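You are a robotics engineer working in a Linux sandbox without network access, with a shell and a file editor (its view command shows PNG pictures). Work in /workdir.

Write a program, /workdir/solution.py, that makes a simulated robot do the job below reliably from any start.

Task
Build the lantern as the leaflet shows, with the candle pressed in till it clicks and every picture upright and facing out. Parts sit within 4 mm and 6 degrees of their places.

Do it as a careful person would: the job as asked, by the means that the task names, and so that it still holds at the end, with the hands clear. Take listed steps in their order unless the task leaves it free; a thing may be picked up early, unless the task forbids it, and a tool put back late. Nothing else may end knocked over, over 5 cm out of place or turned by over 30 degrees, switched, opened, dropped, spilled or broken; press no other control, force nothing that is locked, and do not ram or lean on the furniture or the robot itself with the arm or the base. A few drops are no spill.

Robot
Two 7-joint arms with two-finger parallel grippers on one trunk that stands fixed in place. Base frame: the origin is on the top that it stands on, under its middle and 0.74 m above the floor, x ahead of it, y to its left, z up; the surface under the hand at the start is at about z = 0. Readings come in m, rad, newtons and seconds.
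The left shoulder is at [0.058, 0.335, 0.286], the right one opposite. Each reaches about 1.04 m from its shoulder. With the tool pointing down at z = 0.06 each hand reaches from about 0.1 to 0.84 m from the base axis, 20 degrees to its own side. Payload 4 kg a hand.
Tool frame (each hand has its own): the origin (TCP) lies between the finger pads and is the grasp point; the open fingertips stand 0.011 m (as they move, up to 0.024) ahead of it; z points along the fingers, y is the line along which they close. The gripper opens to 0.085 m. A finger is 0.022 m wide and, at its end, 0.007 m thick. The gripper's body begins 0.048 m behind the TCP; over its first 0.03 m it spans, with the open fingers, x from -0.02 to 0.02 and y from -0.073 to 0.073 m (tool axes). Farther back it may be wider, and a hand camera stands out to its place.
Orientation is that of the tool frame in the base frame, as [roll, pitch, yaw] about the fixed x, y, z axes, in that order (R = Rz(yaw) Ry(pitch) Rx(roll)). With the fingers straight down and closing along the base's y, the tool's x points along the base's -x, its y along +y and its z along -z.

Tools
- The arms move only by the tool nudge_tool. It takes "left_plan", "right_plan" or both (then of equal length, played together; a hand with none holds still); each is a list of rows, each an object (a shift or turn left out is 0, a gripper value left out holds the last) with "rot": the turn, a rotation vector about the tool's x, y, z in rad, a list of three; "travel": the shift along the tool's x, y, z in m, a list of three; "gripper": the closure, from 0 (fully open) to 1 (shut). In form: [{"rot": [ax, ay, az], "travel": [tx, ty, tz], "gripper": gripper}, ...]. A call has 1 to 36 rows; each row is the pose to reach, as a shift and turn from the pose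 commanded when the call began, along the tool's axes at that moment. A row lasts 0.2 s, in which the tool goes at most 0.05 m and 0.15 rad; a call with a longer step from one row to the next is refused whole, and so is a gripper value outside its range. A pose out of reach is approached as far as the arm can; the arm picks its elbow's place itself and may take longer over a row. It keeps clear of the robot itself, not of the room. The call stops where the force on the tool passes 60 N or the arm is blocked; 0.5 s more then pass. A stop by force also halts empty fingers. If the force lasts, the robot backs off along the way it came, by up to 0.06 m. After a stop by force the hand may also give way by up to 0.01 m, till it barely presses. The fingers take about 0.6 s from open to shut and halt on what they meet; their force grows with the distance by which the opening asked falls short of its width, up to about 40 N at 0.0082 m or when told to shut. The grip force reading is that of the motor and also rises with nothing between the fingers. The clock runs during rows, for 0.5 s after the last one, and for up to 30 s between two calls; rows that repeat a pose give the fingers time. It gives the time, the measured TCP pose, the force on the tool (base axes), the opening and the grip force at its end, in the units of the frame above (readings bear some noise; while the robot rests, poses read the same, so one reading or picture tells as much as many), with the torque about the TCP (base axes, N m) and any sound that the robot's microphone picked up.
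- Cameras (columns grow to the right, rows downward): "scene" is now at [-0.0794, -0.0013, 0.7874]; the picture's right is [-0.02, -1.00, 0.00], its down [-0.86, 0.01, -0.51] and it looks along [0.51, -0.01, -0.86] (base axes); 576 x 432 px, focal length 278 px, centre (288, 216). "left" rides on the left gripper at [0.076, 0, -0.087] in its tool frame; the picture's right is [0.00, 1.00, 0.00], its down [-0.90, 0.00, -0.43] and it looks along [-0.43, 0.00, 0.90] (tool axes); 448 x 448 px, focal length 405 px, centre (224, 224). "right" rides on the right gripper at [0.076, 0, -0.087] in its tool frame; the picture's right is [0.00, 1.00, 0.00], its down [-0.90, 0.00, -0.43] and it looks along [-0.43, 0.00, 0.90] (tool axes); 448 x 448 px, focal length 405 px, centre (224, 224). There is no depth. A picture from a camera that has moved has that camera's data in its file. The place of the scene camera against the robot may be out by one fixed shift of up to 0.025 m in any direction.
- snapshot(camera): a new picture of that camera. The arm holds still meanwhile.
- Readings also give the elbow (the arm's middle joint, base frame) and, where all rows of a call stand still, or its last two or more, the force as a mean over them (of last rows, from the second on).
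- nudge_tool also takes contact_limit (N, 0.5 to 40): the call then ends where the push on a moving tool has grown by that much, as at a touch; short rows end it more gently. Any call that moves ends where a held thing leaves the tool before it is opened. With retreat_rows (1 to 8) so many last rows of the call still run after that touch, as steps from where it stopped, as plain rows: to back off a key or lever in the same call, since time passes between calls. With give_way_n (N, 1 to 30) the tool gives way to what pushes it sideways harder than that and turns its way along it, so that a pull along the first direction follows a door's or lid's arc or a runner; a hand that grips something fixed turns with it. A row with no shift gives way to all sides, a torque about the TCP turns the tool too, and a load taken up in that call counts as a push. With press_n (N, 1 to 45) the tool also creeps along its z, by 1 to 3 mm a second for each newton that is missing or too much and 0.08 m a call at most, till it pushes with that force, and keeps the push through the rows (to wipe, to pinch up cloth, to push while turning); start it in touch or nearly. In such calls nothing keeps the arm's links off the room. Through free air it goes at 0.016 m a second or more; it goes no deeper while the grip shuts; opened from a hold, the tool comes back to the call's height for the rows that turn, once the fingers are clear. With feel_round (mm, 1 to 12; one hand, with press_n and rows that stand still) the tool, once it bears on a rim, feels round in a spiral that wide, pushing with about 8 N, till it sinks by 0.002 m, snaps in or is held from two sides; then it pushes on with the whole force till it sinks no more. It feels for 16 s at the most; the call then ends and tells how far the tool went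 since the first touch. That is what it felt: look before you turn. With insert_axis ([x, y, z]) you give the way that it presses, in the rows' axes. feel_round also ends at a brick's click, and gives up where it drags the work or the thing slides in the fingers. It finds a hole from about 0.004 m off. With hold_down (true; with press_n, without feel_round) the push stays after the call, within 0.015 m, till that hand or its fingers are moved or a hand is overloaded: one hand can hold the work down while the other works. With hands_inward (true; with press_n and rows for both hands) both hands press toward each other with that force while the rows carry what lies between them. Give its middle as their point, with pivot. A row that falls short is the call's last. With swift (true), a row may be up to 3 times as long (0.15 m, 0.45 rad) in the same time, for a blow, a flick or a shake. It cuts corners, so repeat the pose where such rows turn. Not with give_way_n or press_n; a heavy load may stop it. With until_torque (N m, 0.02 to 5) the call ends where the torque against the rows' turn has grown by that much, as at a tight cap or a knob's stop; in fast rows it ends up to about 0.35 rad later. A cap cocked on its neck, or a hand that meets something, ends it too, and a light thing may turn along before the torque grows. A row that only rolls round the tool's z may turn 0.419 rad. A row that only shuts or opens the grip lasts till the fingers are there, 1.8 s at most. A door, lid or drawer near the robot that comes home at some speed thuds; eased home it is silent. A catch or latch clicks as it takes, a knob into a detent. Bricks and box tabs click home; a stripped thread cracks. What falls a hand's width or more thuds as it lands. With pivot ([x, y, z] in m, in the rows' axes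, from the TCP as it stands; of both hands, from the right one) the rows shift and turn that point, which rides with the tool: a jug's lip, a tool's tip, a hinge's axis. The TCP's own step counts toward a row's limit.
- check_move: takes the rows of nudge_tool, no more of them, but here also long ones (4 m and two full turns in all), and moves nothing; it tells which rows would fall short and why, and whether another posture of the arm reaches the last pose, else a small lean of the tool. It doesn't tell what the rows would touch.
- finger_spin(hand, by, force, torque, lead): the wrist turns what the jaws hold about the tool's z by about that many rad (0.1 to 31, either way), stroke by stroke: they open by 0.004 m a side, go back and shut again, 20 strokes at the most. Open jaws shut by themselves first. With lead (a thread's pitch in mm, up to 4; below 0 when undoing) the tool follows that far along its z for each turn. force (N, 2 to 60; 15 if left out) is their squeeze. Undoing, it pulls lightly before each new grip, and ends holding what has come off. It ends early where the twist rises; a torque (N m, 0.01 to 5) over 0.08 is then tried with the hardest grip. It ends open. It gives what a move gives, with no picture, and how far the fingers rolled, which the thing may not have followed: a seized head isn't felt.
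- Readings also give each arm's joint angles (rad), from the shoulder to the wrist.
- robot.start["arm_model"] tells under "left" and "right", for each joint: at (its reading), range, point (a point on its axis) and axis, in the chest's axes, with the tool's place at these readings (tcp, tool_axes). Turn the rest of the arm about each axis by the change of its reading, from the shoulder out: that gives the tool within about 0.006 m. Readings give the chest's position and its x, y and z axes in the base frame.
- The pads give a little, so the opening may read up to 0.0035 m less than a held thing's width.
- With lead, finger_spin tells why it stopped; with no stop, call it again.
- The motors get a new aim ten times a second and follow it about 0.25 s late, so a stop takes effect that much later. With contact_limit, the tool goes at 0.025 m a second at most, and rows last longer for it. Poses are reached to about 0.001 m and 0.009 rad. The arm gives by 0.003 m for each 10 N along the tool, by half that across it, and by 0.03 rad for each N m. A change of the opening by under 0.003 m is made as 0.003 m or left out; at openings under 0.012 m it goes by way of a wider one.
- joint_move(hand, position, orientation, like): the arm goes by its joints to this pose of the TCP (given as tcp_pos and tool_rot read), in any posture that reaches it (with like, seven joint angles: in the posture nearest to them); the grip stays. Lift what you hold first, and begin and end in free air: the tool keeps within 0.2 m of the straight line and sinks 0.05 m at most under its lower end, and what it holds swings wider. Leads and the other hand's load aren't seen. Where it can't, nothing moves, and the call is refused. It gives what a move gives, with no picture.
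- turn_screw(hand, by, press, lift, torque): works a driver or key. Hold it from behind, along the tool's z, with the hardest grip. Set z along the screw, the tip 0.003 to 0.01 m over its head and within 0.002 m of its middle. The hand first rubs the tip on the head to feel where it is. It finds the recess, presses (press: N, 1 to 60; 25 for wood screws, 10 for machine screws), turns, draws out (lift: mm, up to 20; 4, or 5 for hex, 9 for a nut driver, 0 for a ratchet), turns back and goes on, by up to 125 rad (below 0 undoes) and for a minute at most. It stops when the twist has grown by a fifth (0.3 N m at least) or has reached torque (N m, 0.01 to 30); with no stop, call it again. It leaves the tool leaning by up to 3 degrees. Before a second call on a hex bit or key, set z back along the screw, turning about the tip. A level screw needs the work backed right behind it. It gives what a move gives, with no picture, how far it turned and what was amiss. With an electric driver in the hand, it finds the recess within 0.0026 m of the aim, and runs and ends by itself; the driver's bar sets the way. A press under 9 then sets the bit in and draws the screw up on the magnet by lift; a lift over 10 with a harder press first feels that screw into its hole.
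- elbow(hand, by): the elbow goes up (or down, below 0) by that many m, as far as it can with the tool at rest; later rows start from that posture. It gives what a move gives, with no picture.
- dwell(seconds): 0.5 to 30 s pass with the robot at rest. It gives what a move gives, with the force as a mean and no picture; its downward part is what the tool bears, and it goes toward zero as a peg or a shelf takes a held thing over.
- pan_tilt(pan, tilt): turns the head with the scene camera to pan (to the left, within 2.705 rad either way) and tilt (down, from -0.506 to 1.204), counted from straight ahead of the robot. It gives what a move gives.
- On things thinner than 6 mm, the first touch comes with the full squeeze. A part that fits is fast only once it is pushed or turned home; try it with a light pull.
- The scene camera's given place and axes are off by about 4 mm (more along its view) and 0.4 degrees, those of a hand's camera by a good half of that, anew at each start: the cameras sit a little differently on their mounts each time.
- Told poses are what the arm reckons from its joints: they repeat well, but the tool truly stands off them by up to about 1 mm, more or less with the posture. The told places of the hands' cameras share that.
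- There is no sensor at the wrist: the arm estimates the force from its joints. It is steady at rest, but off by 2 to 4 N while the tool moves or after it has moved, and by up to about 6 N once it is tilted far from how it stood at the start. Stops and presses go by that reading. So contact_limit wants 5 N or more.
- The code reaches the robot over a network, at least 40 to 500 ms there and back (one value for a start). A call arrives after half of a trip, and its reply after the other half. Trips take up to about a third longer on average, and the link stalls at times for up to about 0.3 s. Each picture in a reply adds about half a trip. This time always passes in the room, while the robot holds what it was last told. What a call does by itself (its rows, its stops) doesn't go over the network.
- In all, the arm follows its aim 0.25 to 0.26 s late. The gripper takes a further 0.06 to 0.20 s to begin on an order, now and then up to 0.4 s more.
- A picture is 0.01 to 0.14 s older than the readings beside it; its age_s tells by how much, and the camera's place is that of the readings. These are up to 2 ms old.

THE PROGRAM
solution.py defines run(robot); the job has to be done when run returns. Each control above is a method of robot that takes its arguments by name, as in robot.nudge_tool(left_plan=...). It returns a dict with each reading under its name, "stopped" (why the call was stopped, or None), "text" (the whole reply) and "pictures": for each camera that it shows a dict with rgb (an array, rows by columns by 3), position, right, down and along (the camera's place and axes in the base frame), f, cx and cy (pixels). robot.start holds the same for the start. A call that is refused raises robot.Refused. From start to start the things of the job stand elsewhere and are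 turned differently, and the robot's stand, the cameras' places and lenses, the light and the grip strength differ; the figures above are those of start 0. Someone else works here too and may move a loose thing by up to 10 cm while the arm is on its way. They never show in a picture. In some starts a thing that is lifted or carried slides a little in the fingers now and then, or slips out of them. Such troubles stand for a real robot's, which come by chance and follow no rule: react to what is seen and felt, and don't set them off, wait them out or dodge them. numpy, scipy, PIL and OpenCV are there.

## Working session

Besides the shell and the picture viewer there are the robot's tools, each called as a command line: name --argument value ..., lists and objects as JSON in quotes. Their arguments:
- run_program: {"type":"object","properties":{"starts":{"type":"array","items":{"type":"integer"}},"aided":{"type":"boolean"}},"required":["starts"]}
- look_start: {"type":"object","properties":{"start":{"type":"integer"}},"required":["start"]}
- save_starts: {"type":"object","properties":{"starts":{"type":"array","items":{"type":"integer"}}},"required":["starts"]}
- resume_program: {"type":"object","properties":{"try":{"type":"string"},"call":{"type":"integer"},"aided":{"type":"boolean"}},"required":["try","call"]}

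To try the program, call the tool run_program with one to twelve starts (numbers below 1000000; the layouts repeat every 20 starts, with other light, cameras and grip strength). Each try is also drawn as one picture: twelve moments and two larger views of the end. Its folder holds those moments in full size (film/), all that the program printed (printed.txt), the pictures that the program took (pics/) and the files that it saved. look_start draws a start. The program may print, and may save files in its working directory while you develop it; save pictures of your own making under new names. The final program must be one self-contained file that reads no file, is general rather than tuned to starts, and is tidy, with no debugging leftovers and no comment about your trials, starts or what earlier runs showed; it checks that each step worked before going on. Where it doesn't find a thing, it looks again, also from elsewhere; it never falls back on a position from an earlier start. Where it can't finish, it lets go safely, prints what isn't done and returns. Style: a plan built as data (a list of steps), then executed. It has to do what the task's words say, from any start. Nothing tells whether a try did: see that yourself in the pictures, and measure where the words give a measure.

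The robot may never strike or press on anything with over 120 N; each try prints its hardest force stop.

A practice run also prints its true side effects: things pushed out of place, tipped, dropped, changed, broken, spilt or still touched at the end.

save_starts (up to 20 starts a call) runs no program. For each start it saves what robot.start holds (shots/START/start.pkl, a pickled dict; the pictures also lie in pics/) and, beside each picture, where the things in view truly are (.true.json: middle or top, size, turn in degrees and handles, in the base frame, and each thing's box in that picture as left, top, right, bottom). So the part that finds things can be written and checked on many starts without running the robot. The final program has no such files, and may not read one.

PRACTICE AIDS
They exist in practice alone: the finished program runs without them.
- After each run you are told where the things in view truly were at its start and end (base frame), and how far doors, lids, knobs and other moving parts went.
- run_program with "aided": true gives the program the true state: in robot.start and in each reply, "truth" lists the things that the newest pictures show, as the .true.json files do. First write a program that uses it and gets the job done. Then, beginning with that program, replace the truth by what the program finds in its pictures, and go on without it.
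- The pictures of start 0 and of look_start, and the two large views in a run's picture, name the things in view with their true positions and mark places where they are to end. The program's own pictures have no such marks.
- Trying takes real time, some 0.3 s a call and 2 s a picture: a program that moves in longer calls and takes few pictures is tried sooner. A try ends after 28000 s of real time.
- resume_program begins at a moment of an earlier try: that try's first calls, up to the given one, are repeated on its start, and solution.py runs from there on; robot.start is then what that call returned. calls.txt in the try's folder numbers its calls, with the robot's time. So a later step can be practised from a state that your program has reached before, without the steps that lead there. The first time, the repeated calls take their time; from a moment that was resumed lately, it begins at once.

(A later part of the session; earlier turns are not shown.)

```bash
cd /workdir && cat src/d_arm.py; cat dev/tail.py; cat dev/plan.py
```

```text
# ---------------------------------------------------------------- moving

TRAVEL = 0.26
PARKS = {"left": (0.38, 0.26, 0.30), "right": (0.30, -0.58, 0.30)}
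ELBOW_ROOM = {"left": 0.415, "right": 0.70}
LINK_RADIUS = 0.085
EYE, GAZE = np.array([0.076, 0.0, -0.087]), np.array([-0.43, 0.0, 0.903])


def viewpoints(point, distance, like):
    """Poses of a tool that points like that, with its camera looking at a point from a distance."""
    return [placed(like, point) @ turn(z=angle) @ shift(*-EYE - distance * GAZE) for angle in TWELFTHS]


class Link:
    """The line to the robot; it keeps the last readings and what has been heard."""

    def __init__(self, robot):
        self.robot, self.readings, self.clicked = robot, robot.start, False

    def call(self, control, tries=1, **arguments):
        try:
            reply = getattr(self.robot, control)(**arguments)
        except self.robot.Refused as refusal:
            if tries > 1:
                return self.call(control, tries - 1, **arguments)
            raise Mishap(f"{control} was refused: {refusal}") from refusal
        if "left_tcp_pos" in reply:
            self.readings = reply
        heard = [line for line in reply["text"].splitlines() if line.startswith("heard")]
        self.clicked |= any("snap" in line or "click" in line for line in heard)
        return reply


class Arm:
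    """One arm with its gripper and camera."""

    def __init__(self, link, name):
        self.link, self.name, self.side = link, name, 1 if name == "left" else -1
        start = link.robot.start
        model = {key: np.array(start["arm_model"][name][key], float)
                 for key in ("at", "range", "point", "axis", "tcp", "tool_axes")}
        chest = shift(*start["chest position"]) @ turn(*rotvec(np.array(start["chest axes"]).T))
        self.rest, self.limits = model["at"], model["range"]
        self.points = apply(chest, model["point"])
        self.axes = model["axis"] @ chest[:3, :3].T / norm(model["axis"])[:, None]
        self.rest_tool = chest @ shift(*model["tcp"]) @ turn(*rotvec(model["tool_axes"].T))
        self.home = shift(*PARKS[name]) @ turn(z=self.side * PI / 2) @ DOWN
        self.aim = self.tool            # the pose last commanded
        self.walls = []                 # what the forearm and the wrist keep away from
        self.mount = np.eye(4)          # the camera's true pose against its told one
        self.held = self.grip = None    # the part in the hand, and how it was taken
        self.grasp = None               # its pose in the tool frame
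        self.pickup = None              # where the tool took it, if it stood upright there

    @property
    def tool(self):
        readings = self.link.readings
        angles = Rotation.from_euler("xyz", readings[self.name + "_tool_rot"])
        return shift(*readings[self.name + "_tcp_pos"]) @ turn(*angles.as_rotvec())

    @property
    def opening(self):
        return float(np.clip(self.link.readings[self.name + "_grip_width"], 0, 0.085))

    @property
    def hand(self):
        return hand(self.tool, self.opening)

    def forward(self, angles):
        """The tool's pose and the joints' points and axes at these joint angles."""
        T, points, axes = np.eye(4), [], []
        for point, axis, angle in zip(self.points, self.axes, angles - self.rest):
            points.append(apply(T, point))
            axes.append(T[:3, :3] @ axis)
            T = T @ shift(*point) @ turn(*axis * angle) @ shift(*-point)
        return T @ self.rest_tool, np.array(points), np.array(axes)

    def swing(self, T):
        """The first and last joint's angles for a tool pose, with the elbow up."""
        x, y, _ = T[:3, 3] - 0.31 * T[:3, 2] - self.points[0]
        shoulder = np.arctan2(-self.side * y, x)
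        return shoulder, wrap(PI - self.side * heading(T) - shoulder)

    def has_room(self, points):
        """Whether the arm, with its joints at these points, is not far out to the side and clear of the walls."""
        links = np.vstack([points[3:]] + [along(a, b, 0.04) for a, b in zip(points[3:], points[4:])])
        return ((self.side * points[:, 1]).max() < ELBOW_ROOM[self.name]
                and all(wall.distance(links) > LINK_RADIUS for wall in self.walls))

    def posture(self, T):
        """Joint angles that reach a pose with the elbow up and room for the arm, or None."""
        shoulder, wrist = self.swing(T)
        angles = np.array([shoulder, 0.5, 0.0, 1.7, 0.0, 0.9, wrist])
        for _ in range(40):
            tool, points, axes = self.forward(angles)
            error = np.r_[T[:3, 3] - tool[:3, 3], 0.3 * rotvec(T @ inv(tool)), -0.05 * angles[2]]
            if norm(error) < 2e-4:
                inside = (angles > self.limits[:, 0] + 0.04) & (angles < self.limits[:, 1] - 0.04)
                return angles if inside.all() and abs(angles[6]) < 2.8 and self.has_room(points) else None
            slopes = np.vstack([np.cross(axes, tool[:3, 3] - points).T, 0.3 * axes.T, 0.05 * np.eye(7)[2]])
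            step = np.linalg.solve(slopes.T @ slopes + 1e-5 * np.eye(7), slopes.T @ error)
            angles = angles + step * min(1.0, 0.4 / np.abs(step).max())
        return None

    def reaches(self, *poses):
        return all(self.posture(T) is not None for T in poses)

    def route(self, start, goal, step):
        """Poses on the straight way to a goal, turning the way round that the wrist allows."""
        spin = self.side * (sum(self.swing(start)) - sum(self.swing(goal)))
        tip = Rotation.align_vectors([goal[:3, 2]], [start[:3, 2]])[0].as_rotvec()
        roll = wrap(rotvec(inv(turn(*tip) @ start) @ goal)[2] + spin) - spin
        way = goal[:3, 3] - start[:3, 3]
        count = int(max(norm(way) / step, (abs(roll) + norm(tip)) / 0.13)) + 1
        return [placed(turn(*s * tip) @ start @ turn(z=s * roll), start[:3, 3] + s * way)
                for s in np.arange(1, count + 1) / count]

    def send(self, poses, **options):
        """Play poses as rows. Tells why the tool did not get to the last one, if it did not."""
        moves = [inv(self.aim) @ T for T in poses]
        rows = [{"travel": move[:3, 3].tolist(), "rot": rotvec(move).tolist()} for move in moves]
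        stopped = self.link.call("nudge_tool", **{self.name + "_plan": rows}, **options)["stopped"]
        miss = inv(self.tool) @ poses[-1]
        if not stopped and (norm(miss[:3, 3]) > 0.02 or norm(rotvec(miss)) > 0.08):
            stopped = "out of reach"
        self.aim = self.tool if stopped else poses[-1]
        self.check_hold()
        return stopped

    def glide(self, goal, step=0.03):
        """Go to a pose in a straight line."""
        poses = self.route(self.aim, goal, step)
        for i in range(0, len(poses), 18):
            stopped = self.send(poses[i:i + 18])
            if stopped:
                raise Mishap(f"the {self.name} arm fell short: {stopped}")

    def slide(self, way, step=0.03):
        """Shift the tool along the base's axes."""
        self.glide(shift(*way) @ self.aim, step)

    def feel(self, way, force):
        """Shift the tool slowly till it pushes with that force. Tells whether it came to that."""
        start, way = self.aim, np.array(way, float)
        count = min(36, int(norm(way) / 0.004) + 1)
        stopped = self.send([shift(*way * i / count) @ start for i in range(1, count + 1)], contact_limit=force)
        if stopped:
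            self.aim = shift(*way * (way @ (self.tool - start)[:3, 3]) / (way @ way)) @ start
        return bool(stopped)

    @property
    def safe_height(self):
        return TRAVEL + 0.06 * bool(self.held)

    def rise(self):
        """Lift the hand to the height of travel, or as near it as the arm gets."""
        if self.aim[2, 3] < self.safe_height - 0.02:
            stopped = self.send(self.route(self.aim, raised(self.aim, self.safe_height), 0.03))
            if stopped and self.aim[2, 3] < 0.2:
                raise Mishap(f"the {self.name} arm could not rise: {stopped}")

    def jump(self, T):
        """Go to above a pose, high over everything: by the joints, or else in a straight line."""
        T = next((raised(T, z) for z in (self.safe_height, TRAVEL) if self.reaches(raised(T, z))), None)
        if T is None:
            raise Mishap(f"the {self.name} arm cannot reach there")
        self.rise()
        try:
            stopped = self.link.call("joint_move", tries=2, hand=self.name, position=T[:3, 3].tolist(),
                                     orientation=Rotation.from_matrix(T[:3, :3]).as_euler("xyz").tolist(),
                                     like=self.posture(T).tolist())["stopped"]
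        except Mishap:
            return self.glide(T)
        self.aim = self.tool if stopped else T
        self.check_hold()
        if stopped:
            raise Mishap(f"the {self.name} arm was stopped: {stopped}")

    def park(self):
        if norm((self.tool - self.home)[:3, 3]) > 0.03:
            self.jump(self.home)

    def stroke(self, tool, way, press):
        """Lower the shut fingertips to a pose, onto something or beside it, and shift them bit by bit."""
        self.jump(tool)
        self.set_opening(0.0)
        self.glide(shift(z=0.04) @ tool)
        if self.feel([0, 0, -0.04 - 0.015 * press], 6) == press:
            if press:
                self.slide([0, 0, -0.001])
            for _ in range(12):
                if self.feel(way / 12, 9):
                    break
        self.rise()

    def set_opening(self, opening):
        self.link.call("nudge_tool", **{self.name + "_plan": [{"gripper": float(1 - min(opening / 0.085, 1))}]})

    def draw_out(self):
        """Lift the part just taken out of whatever it stands in."""
        axis = self.held.pose[:3, 2]
        self.slide(0.028 * (axis if axis[2] > 0.98 else np.array([0, 0, 1])), step=0.01)

    def let_go(self):
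        """Open the fingers and lift them clear."""
        self.held = None
        self.set_opening(self.opening + 0.014)
        self.slide([0, 0, 0.03], step=0.01)
        self.slide([0, 0, 0.07])

    def check_hold(self):
        """Keep the held part's pose up to date, and notice when it has gone."""
        part = self.held
        if part:
            part.pose = self.tool @ self.grasp
            if not self.grip.holds(min(self.opening, self.grip.width)):
                self.held, part.lost = None, True
                raise Mishap(f"the {part.kind.name} slipped out of the {self.name} hand")

    def look(self):
        return View(self.link.call("snapshot", camera=self.name)["pictures"][self.name], self)

    def can_look(self, T, obstacles):
        poses = T, raised(T, TRAVEL)
        return self.reaches(*poses) and all(gap(hand(pose, 0.085), obstacles) > 0.015 for pose in poses)

    def vantages(self, point, distance, count, obstacles, like=DOWN):
        """Up to count poses within reach, spread round a point, from which the camera looks at it."""
        poses = [T for T in viewpoints(point, distance, like) if self.can_look(T, obstacles)]
        poses.sort(key=lambda T: -sum(self.swing(T)))
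        return [poses[i] for i in sorted({int((k + 0.5) * len(poses) / count) for k in range(count)}) if poses]

    def look_from(self, poses):
        """Pictures, with the fingers wide open, from those of the poses that the arm gets to."""
        views, near = [], False
        for T in poses:
            try:
                if not near:
                    self.jump(T)
                if self.opening < 0.08:
                    self.set_opening(0.085)
                self.glide(T, step=0.04)
                views.append(self.look())
                near = True
            except Mishap:
                near = False
        return views


# ======== dev only ========
import builtins, pickle, time, traceback, sys
from PIL import Image
np.set_printoptions(precision=4, suppress=True, linewidth=200)
_S = dict(n=0, t0=time.time(), truth=[], link=None)
def log(*a):
    with open('log.txt', 'a') as f: builtins.print(f"{_S['link'].readings['time_s'] if _S['link'] else 0:6.1f}", *a, file=f)
def print(*a):
    log('PRINT', *a); builtins.print(*a)
def mm(v): return np.round(np.array(v) * 1000, 1)
def desc(T): return f"{mm(T[:3, 3])} r{np.round(rotvec(T), 3)}"
_call = Link.call
def call(self, control, *a, **k):
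    _S['link'] = self
    try: r = _call(self, control, *a, **k)
    except Mishap as m:
        log('    REFUSED', str(m)[:250], k.get('position', '')); raise
    _S['reply'] = r
    short = [l for l in r['text'].splitlines() if 'short' in l or 'reach' in l]
    if short: log('    SHORT', short[0][:250])
    for l in r['text'].splitlines():
        if 'leant' in l or ('hardest press' in l and l != _S.get('hard')):
            log('    LEANT', control, l, r.get('left_joint angles'), r.get('left_tcp_pos'), r.get('right_tcp_pos'))
            if 'hardest' in l: _S['hard'] = l; builtins.print('LEANT', l)
    heard = [l for l in r['text'].splitlines() if l.startswith('heard')]
    if r['stopped'] or heard: log('   ', control, str(r['stopped'])[:110], heard)
    return r
Link.call = call
_look = Arm.look
def look(self):
    v = _look(self); _S['n'] += 1; r = dict(_S['reply'])
    v.name = f"{_S['n']:03d}"; v.truth = r.get('truth', [])
    r.update(tool=self.tool, opening=self.opening, mount=self.mount, why=sys._getframe(1).f_code.co_name)
    b = _S.get('b')
    if b: r['things'] = [(next((k for k, x in KINDS.items() if x.shape is t.shape), 'fix'), t.pose) for t in b.things()]
    pickle.dump(r, open(f'v_{v.name}.pkl', 'wb')); _S['view'] = v
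    return v
Arm.look = look
def tr(name, near):
    c = [o for o in getattr(_S.get('view'), 'truth', []) if name in o['name']]
    if not c: return ''
    o = min(c, key=lambda o: norm(np.array(o['centre']) - near))
    return f"| true-est {mm(np.array(o['centre']) - near)} tilt {o['tilt']} yaw {o['yaw']}"
_fit = fit
def fit(things, views, others, frame, spread, reaches=(5, 3, 2, 2)):
    move, share = _fit(things, views, others, frame, spread, reaches)
    _S.setdefault('shares', []).append(round(share, 2)); _S.setdefault('tilts', []).append(round(float(norm(rotvec(move)[:2])), 3))
    return move, share
def wrapm(name, after):
    f = getattr(Builder, name)
    def g(self, *a, **k):
        _S['b'] = self; _S['shares'] = []
        pre = dict(base=self.base.pose.copy() if self.base else None, grasp=a[0].grasp if a and isinstance(a[0], Arm) else None, t=time.time())
        r = f(self, *a, **k)
        after(self, r, pre, *a)
        return r
    setattr(Builder, name, g)
vn = lambda: getattr(_S.get('view'), 'name', '')
wrapm('calibrate', lambda b, r, p, arm: log('calib', arm.name, desc(arm.mount), 'base', desc(b.base.pose), tr('base', b.base.middle)))
wrapm('survey', lambda b, r, p: [log('board', desc(b.board.pose))] + [log('part', x.kind.name, desc(x.pose), 'lost' * x.lost, 'unread' * (not x.oriented)) for x in b.loose])
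wrapm('follow_base', lambda b, r, p, *a: log('   base', vn(), _S['shares'], mm(b.base.pose[:2, 3] - p['base'][:2, 3]), round(rotvec(b.base.pose)[2], 4), tr('base', b.base.middle)))
wrapm('measure_grasp', lambda b, r, p, arm, v: log('   grasp', vn(), max(_S['shares'], default=0), 'foot', mm(arm.grasp[:3, 3]), 'd', mm((arm.grasp - p['grasp'])[:3, 3]), mm(rotvec(arm.grasp @ inv(p['grasp']))), tr(arm.held.kind.name, arm.held.middle)))
wrapm('take', lambda b, r, p, part, arm, grip: log('take', part.kind.name, arm.name, vn(), max(_S['shares']), 'head', round(heading(arm.tool), 2), 'lean', round(lean(arm.tool), 2), 'glean', round(lean(grip.pose), 2), 'w', arm.opening, b.link.readings[arm.name + '_grasp_force'], desc(part.pose), tr(part.kind.name, part.middle)))
wrapm('set_in', lambda b, r, p, part, arm, seat: log('set', part.kind.name, 'head', round(heading(arm.tool), 2), 'off', mm((part.pose - b.base.pose @ seat)[:3, 3]), 'F', b.link.readings[arm.name + '_wrist_force']))
wrapm('height_over_seat', lambda b, r, p, part, *a: log('seat', part.kind.name, vn(), _S['shares'][1:4], None if r is None else mm(r), tr(part.kind.name, part.middle)))
wrapm('find_again', lambda b, r, p, part: log('found', part.kind.name, vn(), max(_S['shares']), desc(part.pose), 'up', np.round(part.pose[:3, 2], 2), 'x', np.round(part.pose[:3, 0], 2), part.oriented, tr(part.kind.name, part.middle), round(time.time() - p['t'])))
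_ltm = motif_score
def motif_score(*a):
    r = _ltm(*a); _S.setdefault('motif', []).append(round(float(r), 2)); return r
_rp = read_picture
def read_picture(*a):
    _S['motif'] = []; r = _rp(*a)
    log('   motif', np.array(_S['motif']).reshape(4, -1).max(1, initial=0)); return r
wrapm('is_framed', lambda b, r, p, *a: log('   framed', r, _S['shares'], _S['tilts'][-2:]))
wrapm('press', lambda b, r, p, part, *a: log('PRESSED', part.kind.name))
wrapm('put_down', lambda b, r, p, *a: log('PUT DOWN'))
wrapm('dislodge', lambda b, r, p, *a: log('DISLODGED', [mm(x.tool[:3, 3]) for x in b.arms]))
wrapm('choose', lambda b, r, p, part, step: r and (r.grip.cost or r.seat is None) and log('choose', r.arm.name, 'pass' * (r.seat is None), 'cost', round(r.grip.cost, 2), desc(r.grip.pose), 'w', r.grip.width, round(time.time() - p['t'])))
_polish = polish
def polish(kind, pose, views, others):
    s, P = _polish(kind, pose, views, others); log('   polish', vn(), len(views), round(s, 2), desc(inv(pose) @ P)); return s, P
wrapm('find_lantern', lambda b, r, p, *a: log('LANTERN FOUND', desc(b.base.pose)))
_run = run
def run(robot):
    try: _run(robot)
    except Exception:
        log(traceback.format_exc()[-(60 if 'TimeoutError' in traceback.format_exc() else 1500):]); builtins.print(traceback.format_exc()[-90:])
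    log('real', round(time.time() - _S['t0']))
import glob, pickle, time
for f in sorted(glob.glob('/workdir/src/[a-e]_*.py')): exec(compile(open(f).read(), f, 'exec'))
from types import SimpleNamespace as NS
np.set_printoptions(precision=3, suppress=True, linewidth=200)
def builder(s, bx, by):
    b = Builder(NS(start=pickle.load(open(f'/workdir/shots/{s}/start.pkl', 'rb'))))
    b.note_board(shift(bx, by)); b.base = Thing(BASE, shift(bx - 0.01, by, 0.008), 'brown')
    def add(name, x, y, T=np.eye(4)):
        k = KINDS[name]; p = shift(bx + x * MM, by + y * MM, 0.008)
        b.loose.append(Part(k.shape, p @ T, k.colour, k))
        if k.holder: b.fixtures.append(Thing(k.holder, p))
    add('roof', 70, 160); add('candle', -85, 140)
    for x in (-70, 50):
        for y in (265, 340): add('post', x, y)
    for x in (-80, 50):
        for y in (-160, -285): add('panel', x, y, turn(z=PI) @ turn(y=-0.035))
    return b
if __name__ == '__main__':
  for s, bx, by in ((0, .345, -.04), (1, .345, .01), (3, .345, -.14), (6, .345, -.09), (5, .295, -.04)):
    b = builder(s, bx, by); t = time.time(); out = []
    for step in PLAN:
        part = min((p for p in b.loose if p.kind.name == step.kind), key=lambda p: (p.lost, norm(p.middle - b.base.middle)))
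        c = b.choose(part, step)
        out.append(f"{step.kind[:3]}({part.pose[0,3]:.2f},{part.pose[1,3]:.2f}) " + (f"{c.arm.name[0]} {lean(part.pose @ c.grip.pose):.2f} {heading(part.pose @ c.grip.pose):.1f}>{heading(b.base.pose @ c.seat @ c.grip.pose):.1f}" if c and c.seat is not None else 'PASS' if c else 'NONE'))
        b.loose.remove(part); b.built.append(Thing(part.shape, b.base.pose @ step.seat, part.colour))
    print(bx, by, round(time.time() - t), ' | '.join(out))
```

```bash
cd /workdir && grep -H "framed" runs/*/log.txt | awk '{print}' | grep False | cut -c1-200 | tail -40; echo; grep -h "framed True" runs/03*/log.txt | tail -30
```

```text
runs/015_start14/log.txt: 477.4    framed False [0.38] [0.014, 0.014]
runs/015_start14/log.txt: 504.2    framed False [0.39] [0.014, 0.017]
runs/015_start14/log.txt: 543.9    framed False [0.4, 0.36] [0.019, 0.014]
runs/016_start3/log.txt:3727.0    framed False [0.35] [0.014, 0.016]
runs/016_start3/log.txt:3753.1    framed False [0.34] [0.016, 0.012]
runs/016_start3/log.txt:3791.7    framed False [0.33] [0.017, 0.006]
runs/016_start5/log.txt: 583.9    framed False [0.29] [0.01, 0.019]
runs/019_start28/log.txt: 672.4    framed False [0.44] [0.015, 0.005]
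runs/019_start28/log.txt: 700.9    framed False [0.43] [0.014, 0.006]
runs/026_start31/log.txt:1376.9    framed False [0.8, 0.74] [0.004, 0.001]
runs/027_start35/log.txt:1089.7    framed False [0.8, 0.8] [0.005, 0.002]
runs/027_start37/log.txt:1145.3    framed False [0.85, 0.85] [0.007, 0.003]
runs/027_start42/log.txt:1525.2    framed False [0.93, 0.79] [0.006, 0.004]
runs/027_start42/log.txt:1551.8    framed False [0.82, 0.83] [0.0, 0.001]
runs/027_start42/log.txt:1578.1    framed False [0.8, 0.79] [0.001, 0.002]
runs/027_start42/log.txt:1838.6    framed False [0.83, 0.79] [0.005, 0.002]
runs/034_start143/log.txt: 750.6    framed False [0.42] [0.011, 0.008]
runs/034_start143/log.txt: 776.2    framed False [0.41] [0.009, 0.007]
runs/034_start143/log.txt:1459.3    framed False [0.84, 0.8] [0.004, 0.002]

 386.6    framed True [0.81, 0.91] [0.001, 0.007]
 430.1    framed True [0.93, 0.85] [0.007, 0.003]
 471.6    framed True [0.8, 0.82] [0.002, 0.005]
 533.2    framed True [0.66, 0.79] [0.005, 0.01]
 537.9    framed True [0.81, 0.89] [0.002, 0.004]
 592.1    framed True [0.76, 0.79] [0.002, 0.002]
 632.1    framed True [0.82, 0.8] [0.002, 0.006]
 695.5    framed True [0.66, 0.75] [0.004, 0.004]
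 937.4    framed True [0.84, 0.9] [0.004, 0.006]
1012.2    framed True [0.74, 0.81] [0.003, 0.005]
1054.8    framed True [0.93, 0.78] [0.005, 0.003]
1105.7    framed True [0.82, 0.81] [0.002, 0.006]
1032.5    framed True [0.82, 0.89] [0.001, 0.001]
1243.0    framed True [0.94, 0.88] [0.007, 0.005]
1442.7    framed True [0.81, 0.83] [0.004, 0.005]
1670.3    framed True [0.94, 0.83] [0.005, 0.001]
 591.3    framed True [0.8, 0.85] [0.001, 0.006]
 890.9    framed True [0.88, 0.79] [0.006, 0.003]
1243.7    framed True [0.84, 0.87] [0.002, 0.003]
1487.5    framed True [0.64, 0.64] [0.003, 0.003]
```

```bash
cd /workdir && ls runs | tail -30; grep -n -B8 -A6 "could not pass" runs/034*126*/log.txt | cut -c1-220 | head -80
```

```text
023_start38
024_start27
025_start27
026_start31
027_start35
027_start37
027_start39
027_start40
027_start41
027_start42
028_start43
028_start44
028_start45
028_start46
028_start47
029_start100
029_start101
029_start102
029_start103
029_start104
029_start105
030_start103
031_start3
032_start100
032_start102
033_start100
034_start120
034_start123
034_start126
034_start143
26- 199.1    base 022 [0.77] [-0.  0.] 0.0015 | true-est [-0.9 -0.5  0. ] tilt 0 yaw -90.0
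27- 199.1 seat candle 022 [0.19, 0.19, 0.16] None | true-est [-108.4   74.1  -70.3] tilt 90 yaw 96.0
28- 221.5    base 025 [0.84] [-0. -0.] 0.0005 | true-est [-0.9 -0.5  0. ] tilt 0 yaw -90.0
29- 244.6    polish 028 3 0.71 [-0.2  0.3  0.2] r[-0.01   0.014  0.003]
30- 244.6    polish 028 3 0.72 [ 0. -0.  0.] r[-0.001 -0.001 -0.012]
31- 244.6 found candle 028 0.84 [253.3 -12.7  26.7] r[ 0.085 -1.571  0.085] up [-0.99 -0.11 -0.  ] x [-0. -0.  1.] True | true-est [-0.5 -0.5  0.4] tilt 90 yaw 96.0 56
32- 244.6 choose left pass cost 0.5 [12. -0. 18.] r[-2.221  0.     2.221] w 0.038 1
33- 266.9 take candle left 029 0.68 head -3.04 lean 0.0 glean 1.57 w 0.0368 34.4 [253.4 -12.9  27. ] r[ 0.082 -1.571  0.081] | true-est [-0.5 -0.4  0. ] tilt 90 yaw 96.0
34: 268.2 PRINT candle: the hands could not pass the candle over.
35- 286.5 PUT DOWN
36- 302.4    base 032 [0.83] [ 0.2 -0. ] -0.0003 | true-est [-1.  -0.4  0. ] tilt 0 yaw -90.0
37- 324.1    polish 035 3 0.7 [-0.2  0.2 -0. ] r[-0.006  0.01   0.012]
38- 324.1    polish 035 3 0.7 [ 0.  0. -0.] r[ 0.001 -0.     0.016]
39- 324.1 found candle 035 0.83 [233.2 -15.7  27.3] r[ 0.084 -1.574  0.083] up [-0.99 -0.11 -0.01] x [-0.01 -0.    1.  ] True | true-est [-0.4 -0.6 -0.1] tilt 90 yaw 96.0 51
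40- 324.1 choose left pass cost 0.5 [12.  0. 18.] r[-0.    -1.571 -0.   ] w 0.038 1
41- 357.0 take candle left 036 0.74 head 0.1 lean 0.01 glean 1.57 w 0.0372 34.8 [233.  -16.1  27.6] r[ 0.082 -1.573  0.082] | true-est [-0.2 -0.2 -0.4] tilt 90 yaw 96.0
42: 358.2 PRINT candle: the hands could not pass the candle over.
43- 376.6 PUT DOWN
44- 392.7    base 039 [0.86] [-0.1  0.1] 0.0004 | true-est [-0.9 -0.5  0. ] tilt 0 yaw -90.0
45- 415.6    polish 042 3 0.66 [ 0.5 -0.2 -0. ] r[ 0.008 -0.012 -0.019]
46- 415.6    polish 042 3 0.66 [ 0.   0.  -0.1] r[ 0.003 -0.002 -0.002]
47- 415.6 found candle 042 0.86 [233.8 -17.2  26.9] r[ 0.088 -1.573  0.087] up [-0.99 -0.11 -0.  ] x [-0. -0.  1.] True | true-est [-1.   0.1  0.1] tilt 90 yaw -84.0 50
48- 415.6 choose left pass cost 0.5 [11.4 -0.  14.3] r[-1.847  0.     2.542] w 0.038 1
```

```bash
cd /workdir && cat src/a_geom.py src/b_models.py
```

```text
"""Builds the picture lantern from its kit, in the order of the leaflet.

Parts are found by their colour and measured by laying their shapes on the edges in the hand
cameras' pictures. Each step of PLAN takes one part, sets it in and checks that it sits.
"""
import itertools
from dataclasses import dataclass, replace
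from functools import lru_cache
from operator import itemgetter

import cv2
import numpy as np
from scipy.spatial import ConvexHull
from scipy.spatial.transform import Rotation

PI = np.pi
MM = 0.001
QUARTERS = (0.0, PI / 2, PI, -PI / 2)


class Mishap(Exception):
    """A step went wrong in a way that a fresh look may mend."""


class Stuck(Exception):
    """The job cannot go on."""


# ---------------------------------------------------------------- poses (4 x 4 matrices)

def shift(x=0.0, y=0.0, z=0.0):
    T = np.eye(4)
    T[:3, 3] = x, y, z
    return T


def turn(x=0.0, y=0.0, z=0.0):
    T = np.eye(4)
    T[:3, :3] = cv2.Rodrigues(np.array([x, y, z], float))[0]
    return T


def twist(v):
    return shift(*v[:3]) @ turn(*v[3:])


def apply(T, points):
    return points @ T[:3, :3].T + T[:3, 3]


def rotvec(T):
    return Rotation.from_matrix(T[:3, :3]).as_rotvec()


def placed(T, position):
    """The orientation of T at another position."""
    return shift(*(position - T[:3, 3])) @ T


def raised(T, height):
    """T, lifted to that height if it is lower."""
    return shift(z=max(0.0, height - T[2, 3])) @ T


def norm(v):
    return np.linalg.norm(v, axis=-1)


def wrap(angle, period=2 * PI):
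    return (angle + period / 2) % period - period / 2


def lean(tool):
    """The angle by which a tool points away from straight down."""
    return np.arccos(np.clip(-tool[2, 2], -1, 1))


def heading(tool):
    """The turn of a tool about the vertical."""
    return np.arctan2(-tool[1, 0] - tool[0, 1], tool[1, 1] - tool[0, 0])


inv = np.linalg.inv
first = itemgetter(0)
DOWN = turn(y=PI)


# ---------------------------------------------------------------- shapes (given in mm)

def slab(x0, x1, y0, y1, z):
    return [(x0, y0, z), (x1, y0, z), (x1, y1, z), (x0, y1, z)]


def square(half, z, x=0.0, y=0.0):
    return slab(x - half, x + half, y - half, y + half, z)


def circle(radius, z):
    return [(radius * np.cos(a), radius * np.sin(a), z) for a in np.arange(24) * PI / 12]


def box(x0, x1, y0, y1, z0, z1):
    return slab(x0, x1, y0, y1, z0) + slab(x0, x1, y0, y1, z1)


def lathe(*profile):
    return [point for radius, z in profile for point in circle(radius, z)]


def fourfold(points):
    return [apply(turn(z=a), np.array(points, float)) for a in QUARTERS]


def along(a, b, spacing):
    """Evenly spaced points between a and b."""
    count = max(1, int(norm(b - a) / spacing))
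    return a + np.outer(np.arange(count) + 0.5, b - a) / count


class Shape:
    """A union of convex solids. Pictures show the edges of the sharp ones, and the lines."""

    def __init__(self, sharp=(), plain=(), lines=(), spacing=2.0):
        self.corners = [np.array(solid, float) * MM for solid in (*sharp, *plain)]
        self.planes, edges, skin = [], [], []
        for number, corners in enumerate(self.corners):
            hull = ConvexHull(corners)
            self.planes.append(np.unique(hull.equations.round(7), axis=0))
            for i, neighbours in enumerate(hull.neighbors):
                for j in neighbours[neighbours > i]:
                    n1, n2 = hull.equations[i, :3], hull.equations[j, :3]
                    a, b = corners[np.intersect1d(hull.simplices[i], hull.simplices[j])]
                    if n1 @ n2 < 0.9999:
                        skin += [a, b, *along(a, b, max(5 * MM, norm(b - a) / 20))]
                        if number < len(sharp):
                            edges.append((a, b, n1, n2 if n1 @ n2 > 0.8 else -n1))
        for line in lines:
            ring = np.array(line, float) * MM
            edges += [(a, b, (0, 0, 1), (0, 0, -1)) for a, b in zip(ring, np.roll(ring, 1, 0))]
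        rows = []
        for a, b, n1, n2 in edges:
            points = along(a, b, spacing * MM)
            rows += [(point, (b - a) / len(points), n1, n2) for point in points]
        self.points, self.runs, self.left, self.right = np.array(rows).reshape(-1, 4, 3).transpose(1, 0, 2)
        self.skin = np.unique(skin, axis=0)
        self.middle = (self.skin.min(0) + self.skin.max(0)) / 2
        self.radius = norm(self.skin - self.middle).max()

    def hides(self, eye, points):
        """Which sight lines from the eye to the points pass through the shape."""
        hidden = np.zeros(len(points), bool)
        for planes in self.planes:
            out = planes[:, :3] @ eye + planes[:, 3] + 0.02 * MM
            rate = (points - eye) @ planes[:, :3].T
            cross = -out / np.where(np.abs(rate) < 1e-12, 1e-12, rate)
            enter = np.where(rate <= -1e-12, cross, 0.0).max(1)
            leave = np.where(rate <= -1e-12, 1.0, cross).min(1)
            hidden |= enter < np.minimum(leave, 1.0)
        return hidden

    def distance(self, points):
        """A lower bound of each point's distance from the shape, below 0 inside it."""
        return np.min([(points @ planes[:, :3].T + planes[:, 3]).max(1) for planes in self.planes], axis=0)


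@dataclass(eq=False)
class Thing:
    """A shape at a pose in the base frame."""
    shape: Shape
    pose: np.ndarray
    colour: str = ""

    @property
    def middle(self):
        return apply(self.pose, self.shape.middle)

    @property
    def skin(self):
        return apply(self.pose, self.shape.skin)

    def distance(self, points):
        """About the least distance to any of the points."""
        return self.shape.distance(apply(inv(self.pose), points)).min()

    def gap(self, others):
        """About the least distance to any of the others."""
        least = 0.1
        for other in others:
            if norm(self.middle - other.middle) - self.shape.radius - other.shape.radius < least:
                least = min(least, other.distance(self.skin), self.distance(other.skin))
        return least


# ---------------------------------------------------------------- the kit and the gripper

BOARD_TOP = 0.008
HOLE = 42
GROUND = Thing(Shape(plain=[box(-1000, 1000, -1000, 1000, -100, 0)]), np.eye(4))
BOARD = Shape(plain=[box(-150, 150, -380, 380, 0, 8)], lines=[slab(-150, 150, -380, 380, 8)], spacing=8)
TRUNK = Thing(Shape(plain=[lathe((95, 0), (95, 850))]
                    + [np.add(lathe((65, 0), (65, 360)), (58, y, 0)) for y in (-335, 335)]), np.eye(4))
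PARKED_ARM = Shape(plain=[lathe((85, -600), (85, 30)), box(0, 115, -40, 40, -140, -60)])
# Kept free round the board: the leaflet's place behind it, and the wall with its shelf to its left.
LEAFLET_ZONE = Shape(plain=[slab(160, 450, -400, 400, 0) + slab(295, 450, -400, 400, 280)])
WALL_ZONE = Shape(plain=[box(-500, 700, 615, 900, 0, 1000), box(-130, 700, 535, 900, 400, 550)])
BASE = Shape(plain=[square(57.4, 0) + square(57.4, 24) + square(56, 26), lathe((14.9, 26), (14.9, 34))],
             lines=[square(57.6, 25), circle(15, 34), *fourfold(square(5.5, 26, HOLE, HOLE))])
POST = Shape([*fourfold(slab(1.8, 8, 1.8, 8, 18) + slab(1.8, 8, 1.8, 8, 103.5) + slab(3.2, 7.3, 3.2, 7.3, 107.4)),
              square(5, 0) + square(5.4, 18), square(4, 18) + square(4, 107.4)])
PANEL = Shape([box(-1.5, 1.5, -37.5, 37.5, 0, 88)], spacing=1.5)
CANDLE = Shape([lathe((19, 8), (19, 27.8), (17.8, 29)), lathe((10.5, 0), (10.5, 8)),
                lathe((3.2, 29), (6, 35), (4, 44.5), (1, 52))])
ROOF = Shape([square(61, 11) + square(9.5, 41)], spacing=3,
             plain=[*fourfold(box(53, 56, -56, 56, 0, 11)), lathe((9, 41), (9, 58)),
                    lathe((10.8, 58), (10.3, 61), (3, 67))])


def draw_motif():
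    """The ink of a panel's picture (two trees, a house, the moon), by z and y + 40 in mm."""
    ink = np.zeros((88, 80), np.float32)
    for outline in ([(-19, 63), (-28, 20), (-10, 20)], [(-6, 52), (-11, 22), (-1, 22)],
                    [(15, 42), (4, 31), (6, 16), (25, 16), (27, 31)], [(19, 75), (22, 68), (17, 61), (20, 68)]):
        cv2.fillPoly(ink, [np.int32(outline) + [40, 0]], 1.0)
    return cv2.GaussianBlur(ink, (0, 0), 1.5)


MOTIF = draw_motif()


def fingertip(opening):
    """How far the fingertips stand ahead of the TCP."""
    return 0.057 * np.sqrt(1 - ((opening / 2 - 0.005) / 0.057) ** 2) - 0.033


@lru_cache(maxsize=None)
def finger_shape(opening):
    """The fingers in the tool frame at an opening in mm."""
    w, tip = opening / 2, fingertip(opening * MM) / MM
    pad = box(-11, 11, w, w + 7.5, tip - 38, tip)
    link = slab(-14, 14, w + 6, w + 11, tip - 18) + slab(-14, 14, w + 1, w + 19, tip - 44)
    knuckle = slab(-20, 20, w + 1, w + 19, tip - 44) + slab(-20, 20, 5, 70, -80)
    return Shape(plain=[np.array(solid) * [1, side, 1] for solid in (pad, link, knuckle) for side in (1, -1)])


def fingers(tool, opening):
    return Thing(finger_shape(round(opening / MM)), tool)


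PALM = Shape(plain=[box(-20, 20, -45, 45, -80, -48), lathe((51, -300), (51, -80)), box(40, 98, -26, 26, -127, -76)])


def hand(tool, opening):
    """The fingers, and the gripper's body with the wrist and the camera."""
    return [fingers(tool, opening), Thing(PALM, tool)]


def gap(things, others):
    return min(thing.gap(others) for thing in things)


@dataclass(eq=False)
class Grip:
    """A way to hold a part: the tool's pose on it, and the fingers' opening on it and on the way."""
    pose: np.ndarray
    width: float
    opening: float
    cost: float

    @property
    def squeeze(self):
        """The opening to ask for: shut, but gently across a panel, which only the very fingertips hold."""
        return self.width - 0.004 if self.width > 0.07 else 0.0

    def holds(self, opening):
        return (self.width + self.squeeze) / 2 < opening < self.width + 0.004


def grips(pivots, reach, width, opening, headings, tilts, cost=0.0):
    """Grips that tilt about a pivot in the part, which lies that far ahead of the TCP; lengths in mm."""
    return [Grip(turn(z=h) @ shift(*np.multiply(pivot, MM)) @ DOWN @ turn(y=t) @ shift(z=-reach * MM),
                 width * MM, opening * MM, cost)
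            for pivot in pivots for h in headings for t in sorted({*tilts, *(-t for t in tilts)})]


def both_ways(some):
    """The grips, and the same ones with the hand turned half round."""
    return [replace(grip, pose=grip.pose @ turn(z=angle)) for grip in some for angle in (0.0, PI)]


def mirrored(*places):
    """Pivots at these distances to either side and heights."""
    return sorted({(side * x, 0, z) for x, z in places for side in (1, -1)})


SLIGHT = (0.0, 0.12, 0.25, 0.4)
ALL_ROUND = SLIGHT + tuple(np.arange(2, 10.5) * PI / 10)
ENDS, FACES, TWELFTHS = (0.0, PI), (PI / 2, -PI / 2), tuple(np.arange(12) * PI / 6)


def roof_grips():
    """By the knob; by the skirt, for a roof that lies on its back."""
    knob, tilts = [(0, 0, 59)], SLIGHT + (0.6, 0.8)
    return (grips(knob, 6, 21.6, 50, QUARTERS, tilts) + grips(knob, 6, 21.6, 36, TWELFTHS, tilts, cost=1)
            + both_ways(grips([(0, 54.5, 9.5)], 24, 3, 14, QUARTERS, (PI,), cost=0.25))
            + both_ways(grips([(0, 54.5, 5.5)], 24, 3, 14, QUARTERS, (PI - 0.4,), cost=2.25)))


def post_grips():
    """By the top; anywhere along it, for a post that has fallen."""
    found = grips([(0, 0, 90)], 4, 16, 34, QUARTERS, SLIGHT)
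    for z, reach in itertools.product((90, 75, 50, 40, 28), (16, 23)):
        cost = 0.5 + abs(z - 50) / 100 + reach / 100
        found += grips([(0, 0, z)], reach, 16, 27, QUARTERS, ALL_ROUND + (0.8,), cost)
    return found


def panel_grips():
    """By the faces, from the top or anywhere round the rim; across the edges, for a panel that lies flat."""
    found = grips([(0, 0, 58)], 4, 3, 25, FACES, SLIGHT) + grips([(0, 0, 74)], 4, 3, 25, FACES, SLIGHT, cost=0.8)
    rim = mirrored((0, 74), (14, 74), (26, 76), (26, 60), (26, 44), (26, 28), (26, 12), (0, 14))
    for reach in (6, 20):
        found += grips(rim, reach, 3, 15, FACES, ALL_ROUND, cost=1 + reach / 9)
    for z in (44, 32, 56, 20, 68, 12):
        for reach, tilt in ((6, 0), (10.7, 0), (13.4, 0.25), (16.3, 0.5)):
            cost = 1.8 + abs(z - 44) / 40 + reach / 10
            found += grips([(0, 0, z)], reach, 75, 84, ENDS, (PI / 2 - tilt, PI / 2 + tilt), cost)
    return found


def candle_grips():
    """Across the cup, from above; from any side, for a candle that has fallen."""
    return (grips([(0, 0, 19)], 10, 38, 66, QUARTERS, SLIGHT)
            + grips([(0, 0, 18)], 12, 38, 50, TWELFTHS, ALL_ROUND, cost=0.5))


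@dataclass(eq=False)
class Kind:
    """A kind of part. Its frame stands at its foot, z up; a panel's picture faces its x."""
    name: str
    shape: Shape
    colour: str
    count: int
    turns: tuple            # turns about z that leave it as good as before
    grips: list = ()
    lead: float = 0.0       # length of the guided way into its seat
    depth: float = 0.0      # how far past its seat the hand aims; below 0 it slides the rest by itself
    push: float = 0.0       # force that sets it in
    crown: float = 0.0      # height of the face that the fingertips may press on
    holder: Shape = None    # what it stands in on the kit board


KINDS = {kind.name: kind for kind in (
    Kind("base", BASE, "brown", 1, QUARTERS),
    Kind("roof", ROOF, "brown", 1, QUARTERS, roof_grips(), lead=0.008, depth=0.007, push=10, crown=0.067),
    Kind("post", POST, "brown", 4, QUARTERS, post_grips(), lead=0.018, depth=0.007, push=12, crown=0.1075,
         holder=Shape(plain=[square(9.5, 0) + square(9.5, 17.9)])),
    Kind("panel", PANEL, "white", 4, (0.0,), panel_grips(), lead=0.090, depth=-0.020, push=12, crown=0.088,
         holder=Shape(plain=[box(-4.5, 4.5, -41, 41, 0, 12)])),
    Kind("candle", CANDLE, "white", 1, tuple(np.arange(8) * PI / 4), candle_grips(),
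         lead=0.008, depth=0.012, push=25, crown=0.029, holder=Shape(plain=[lathe((15, 0), (15, 7))])),
)}
```

```bash
cd /workdir && for r in 015_start14 016_start3 016_start5 019_start28 034_start143; do echo == $r; grep -B7 -A3 -m2 "framed False \[0\.[234]" runs/$r/log.txt | cut -c1-190; done
```

```text
== 015_start14
 438.5    base 063 [0.55] [ 0. -0.] 0.0053 | true-est [-0.9 -1.7  0. ] tilt 0 yaw -90.0
 438.5 seat panel 063 [0.22, 0.37, 0.39] 19.8 | true-est [ 0.2 -0.6 -0.6] tilt 0 yaw 0.0
 458.4     nudge_tool stopped in row 17 (right hand): the force on the tool changed by as much as was asked; the commanded pose now  []
 459.8 PRESSED panel
 477.4    base 067 [0.49] [0.1 0.1] 0.0082 | true-est [-1.1 -1.9  0. ] tilt 0 yaw -90.0
 477.4 seat panel 067 [0.83, 0.83, 0.82] 0.2 | true-est [  0.2   0.4 -20.6] tilt 0 yaw -1.0
 477.4    motif [0.76 0.14 0.07 0.06]
 477.4    framed False [0.38] [0.014, 0.014]
 477.4 PRINT right panel: it does not sit as it should.
 504.2    base 071 [0.49] [-0.1  0.1] 0.0093 | true-est [-1. -2.  0.] tilt 0 yaw -90.0
 504.2 seat panel 071 [0.84, 0.84, 0.57] -0.4 | true-est [  0.2   0.4 -20.6] tilt 0 yaw -1.0
 504.2    motif [0.75 0.07 0.07 0.07]
 504.2    framed False [0.39] [0.014, 0.017]
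 504.2    base 071 [0.49] [ 0. -0.] 0.0094 | true-est [-1.  -1.9  0. ] tilt 0 yaw -90.0
 504.2 seat panel 071 [0.84, 0.84, 0.48] -0.4 | true-est [  0.2   0.4 -20.6] tilt 0 yaw -1.0
 524.6     nudge_tool stopped in row 17 (right hand): the force on the tool changed by as much as was asked; the commanded pose now  []
== 016_start3
3688.8    base 416 [0.59] [ 0. -0.] -0.0057 | true-est [ 0.9 -0.3  0. ] tilt 0 yaw -90.0
3688.8 seat panel 416 [0.17, 0.28, 0.33] 17.1 | true-est [ 0.1  3.3 -3.5] tilt 2 yaw -90.0
3704.1     nudge_tool stopped in row 17 (right hand): the force on the tool changed by as much as was asked; the commanded pose now  []
3705.5 PRESSED panel
3727.0    base 420 [0.57] [-0.1 -0.1] -0.0069 | true-est [ 1.  -0.2  0. ] tilt 0 yaw -90.0
3727.0 seat panel 420 [0.83, 0.83, 0.48] 0.2 | true-est [  1.1   4.3 -20.5] tilt 1 yaw -91.0
3727.0    motif [0.67 0.11 0.   0.  ]
3727.0    framed False [0.35] [0.014, 0.016]
3727.0 PRINT front panel: it does not sit as it should.
3753.1    base 424 [0.57] [0.2 0.2] -0.0075 | true-est [ 0.8 -0.4  0. ] tilt 0 yaw -90.0
3753.1 seat panel 424 [0.86, 0.86, 0.49] -0.0 | true-est [  1.1   4.3 -20.5] tilt 1 yaw -91.0
3753.1    motif [0.67 0.   0.   0.  ]
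3753.1    framed False [0.34] [0.016, 0.012]
3753.1    base 424 [0.57] [0. 0.] -0.0078 | true-est [ 0.8 -0.5  0. ] tilt 0 yaw -90.0
3753.1 seat panel 424 [0.86, 0.86, 0.49] -0.0 | true-est [  1.1   4.3 -20.5] tilt 1 yaw -91.0
3769.1     nudge_tool stopped in row 17 (right hand): the force on the tool changed by as much as was asked; the commanded pose now  []
== 016_start5
 535.7    base 058 [0.5] [-0.  0.] 0.0054 | true-est [0.3 0.2 0. ] tilt 0 yaw -90.0
 535.7 seat panel 058 [0.56, 0.69, 0.75] 6.3 | true-est [   0.9    3.3 -104. ] tilt 1 yaw 92.0
 560.2     nudge_tool stopped in row 17 (right hand): the force on the tool changed by as much as was asked; the commanded pose now  []
 561.8 PRESSED panel
 583.9    base 062 [0.5] [-0.1 -0. ] 0.0043 | true-est [0.4 0.2 0. ] tilt 0 yaw -90.0
 583.9 seat panel 062 [0.82, 0.63, 0.62] 0.4 | true-est [   0.9    2.3 -110. ] tilt 1 yaw 92.0
 583.9    motif [0.7  0.   0.09 0.  ]
 583.9    framed False [0.29] [0.01, 0.019]
 608.8    base 065 [0.55] [0.  0.2] 0.0041 | true-est [ 0.4 -0.   0. ] tilt 0 yaw -90.0
 637.6    motif [0.   0.03 0.   0.7 ]
 637.6 found panel 068 0.86 [328.5 -38.1  34.4] r[-0.008  0.003  0.037] up [0.   0.01 1.  ] x [ 1.    0.04 -0.  ] True | true-est [-0.7 -0.2 -0.4] tilt 1 yaw 92.0 66
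== 019_start28
 602.5    base 069 [0.53] [-0. -0.] 0.0035 | true-est [-0.7  0.5  0. ] tilt 0 yaw -90.0
 602.5 seat panel 069 [0.18, 0.36, 0.45] 18.1 | true-est [ 1.   0.2 -2.2] tilt 2 yaw -180.0
 639.4     nudge_tool stopped in row 17 (right hand): the force on the tool changed by as much as was asked; the commanded pose now  []
 641.1 PRESSED panel
 672.4    base 073 [0.48] [ 0.1 -0. ] 0.0018 | true-est [-0.8  0.5  0. ] tilt 0 yaw -90.0
 672.4 seat panel 073 [0.82, 0.82, 0.82] -0.1 | true-est [  2.    0.2 -20.2] tilt 1 yaw -179.0
 672.4    motif [0.6  0.11 0.   0.07]
 672.4    framed False [0.44] [0.015, 0.005]
 672.4 PRINT left panel: it does not sit as it should.
 700.9    base 077 [0.48] [0. 0.] 0.003 | true-est [-0.9  0.5  0. ] tilt 0 yaw -90.0
 700.9 seat panel 077 [0.8, 0.8, 0.8] 0.2 | true-est [  2.    0.2 -20.2] tilt 1 yaw -179.0
 700.9    motif [0.62 0.12 0.   0.01]
 700.9    framed False [0.43] [0.014, 0.006]
 700.9    base 077 [0.48] [-0. -0.] 0.0029 | true-est [-0.9  0.5  0. ] tilt 0 yaw -90.0
 700.9 seat panel 077 [0.8, 0.8, 0.8] 0.2 | true-est [  2.    0.2 -20.2] tilt 1 yaw -179.0
 726.8    base 080 [0.52] [-0.  -0.3] 0.0008 | true-est [-0.9  0.8  0. ] tilt 0 yaw -90.0
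== 034_start143
 686.6    base 074 [0.53] [-0. -0.] 0.0039 | true-est [-0.1  0.3  0. ] tilt 0 yaw -90.0
 686.6 seat panel 074 [0.37, 0.42, 0.41] 15.3 | true-est [-0.8  0.  -4.7] tilt 2 yaw 180.0
 721.5     nudge_tool stopped in row 17 (right hand): the force on the tool changed by as much as was asked; the commanded pose now  []
 722.9 PRESSED panel
 750.6    base 078 [0.51] [-0.1  0.1] -0.0013 | true-est [-0.   0.2  0. ] tilt 0 yaw -90.0
 750.6 seat panel 078 [0.76, 0.76, 0.76] 1.3 | true-est [ -0.8   0.  -19.7] tilt 1 yaw 179.0
 750.6    motif [0.65 0.1  0.05 0.1 ]
 750.6    framed False [0.42] [0.011, 0.008]
 750.6 PRINT left panel: it does not sit as it should.
 776.2    base 082 [0.46] [0. 0.] -0.0013 | true-est [-0.   0.2  0. ] tilt 0 yaw -90.0
 776.2 seat panel 082 [0.66, 0.65, 0.65] 0.6 | true-est [ -0.8   0.  -19.7] tilt 1 yaw 179.0
 776.2    motif [0.71 0.13 0.05 0.03]
 776.2    framed False [0.41] [0.009, 0.007]
 776.2    base 082 [0.46] [0. 0.] -0.0013 | true-est [-0.   0.2  0. ] tilt 0 yaw -90.0
 776.2 seat panel 082 [0.66, 0.65, 0.65] 0.6 | true-est [ -0.8   0.  -19.7] tilt 1 yaw 179.0
 802.6    base 085 [0.57] [-0.1 -0.1] 0.0007 | true-est [0.1 0.3 0. ] tilt 0 yaw -90.0
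```

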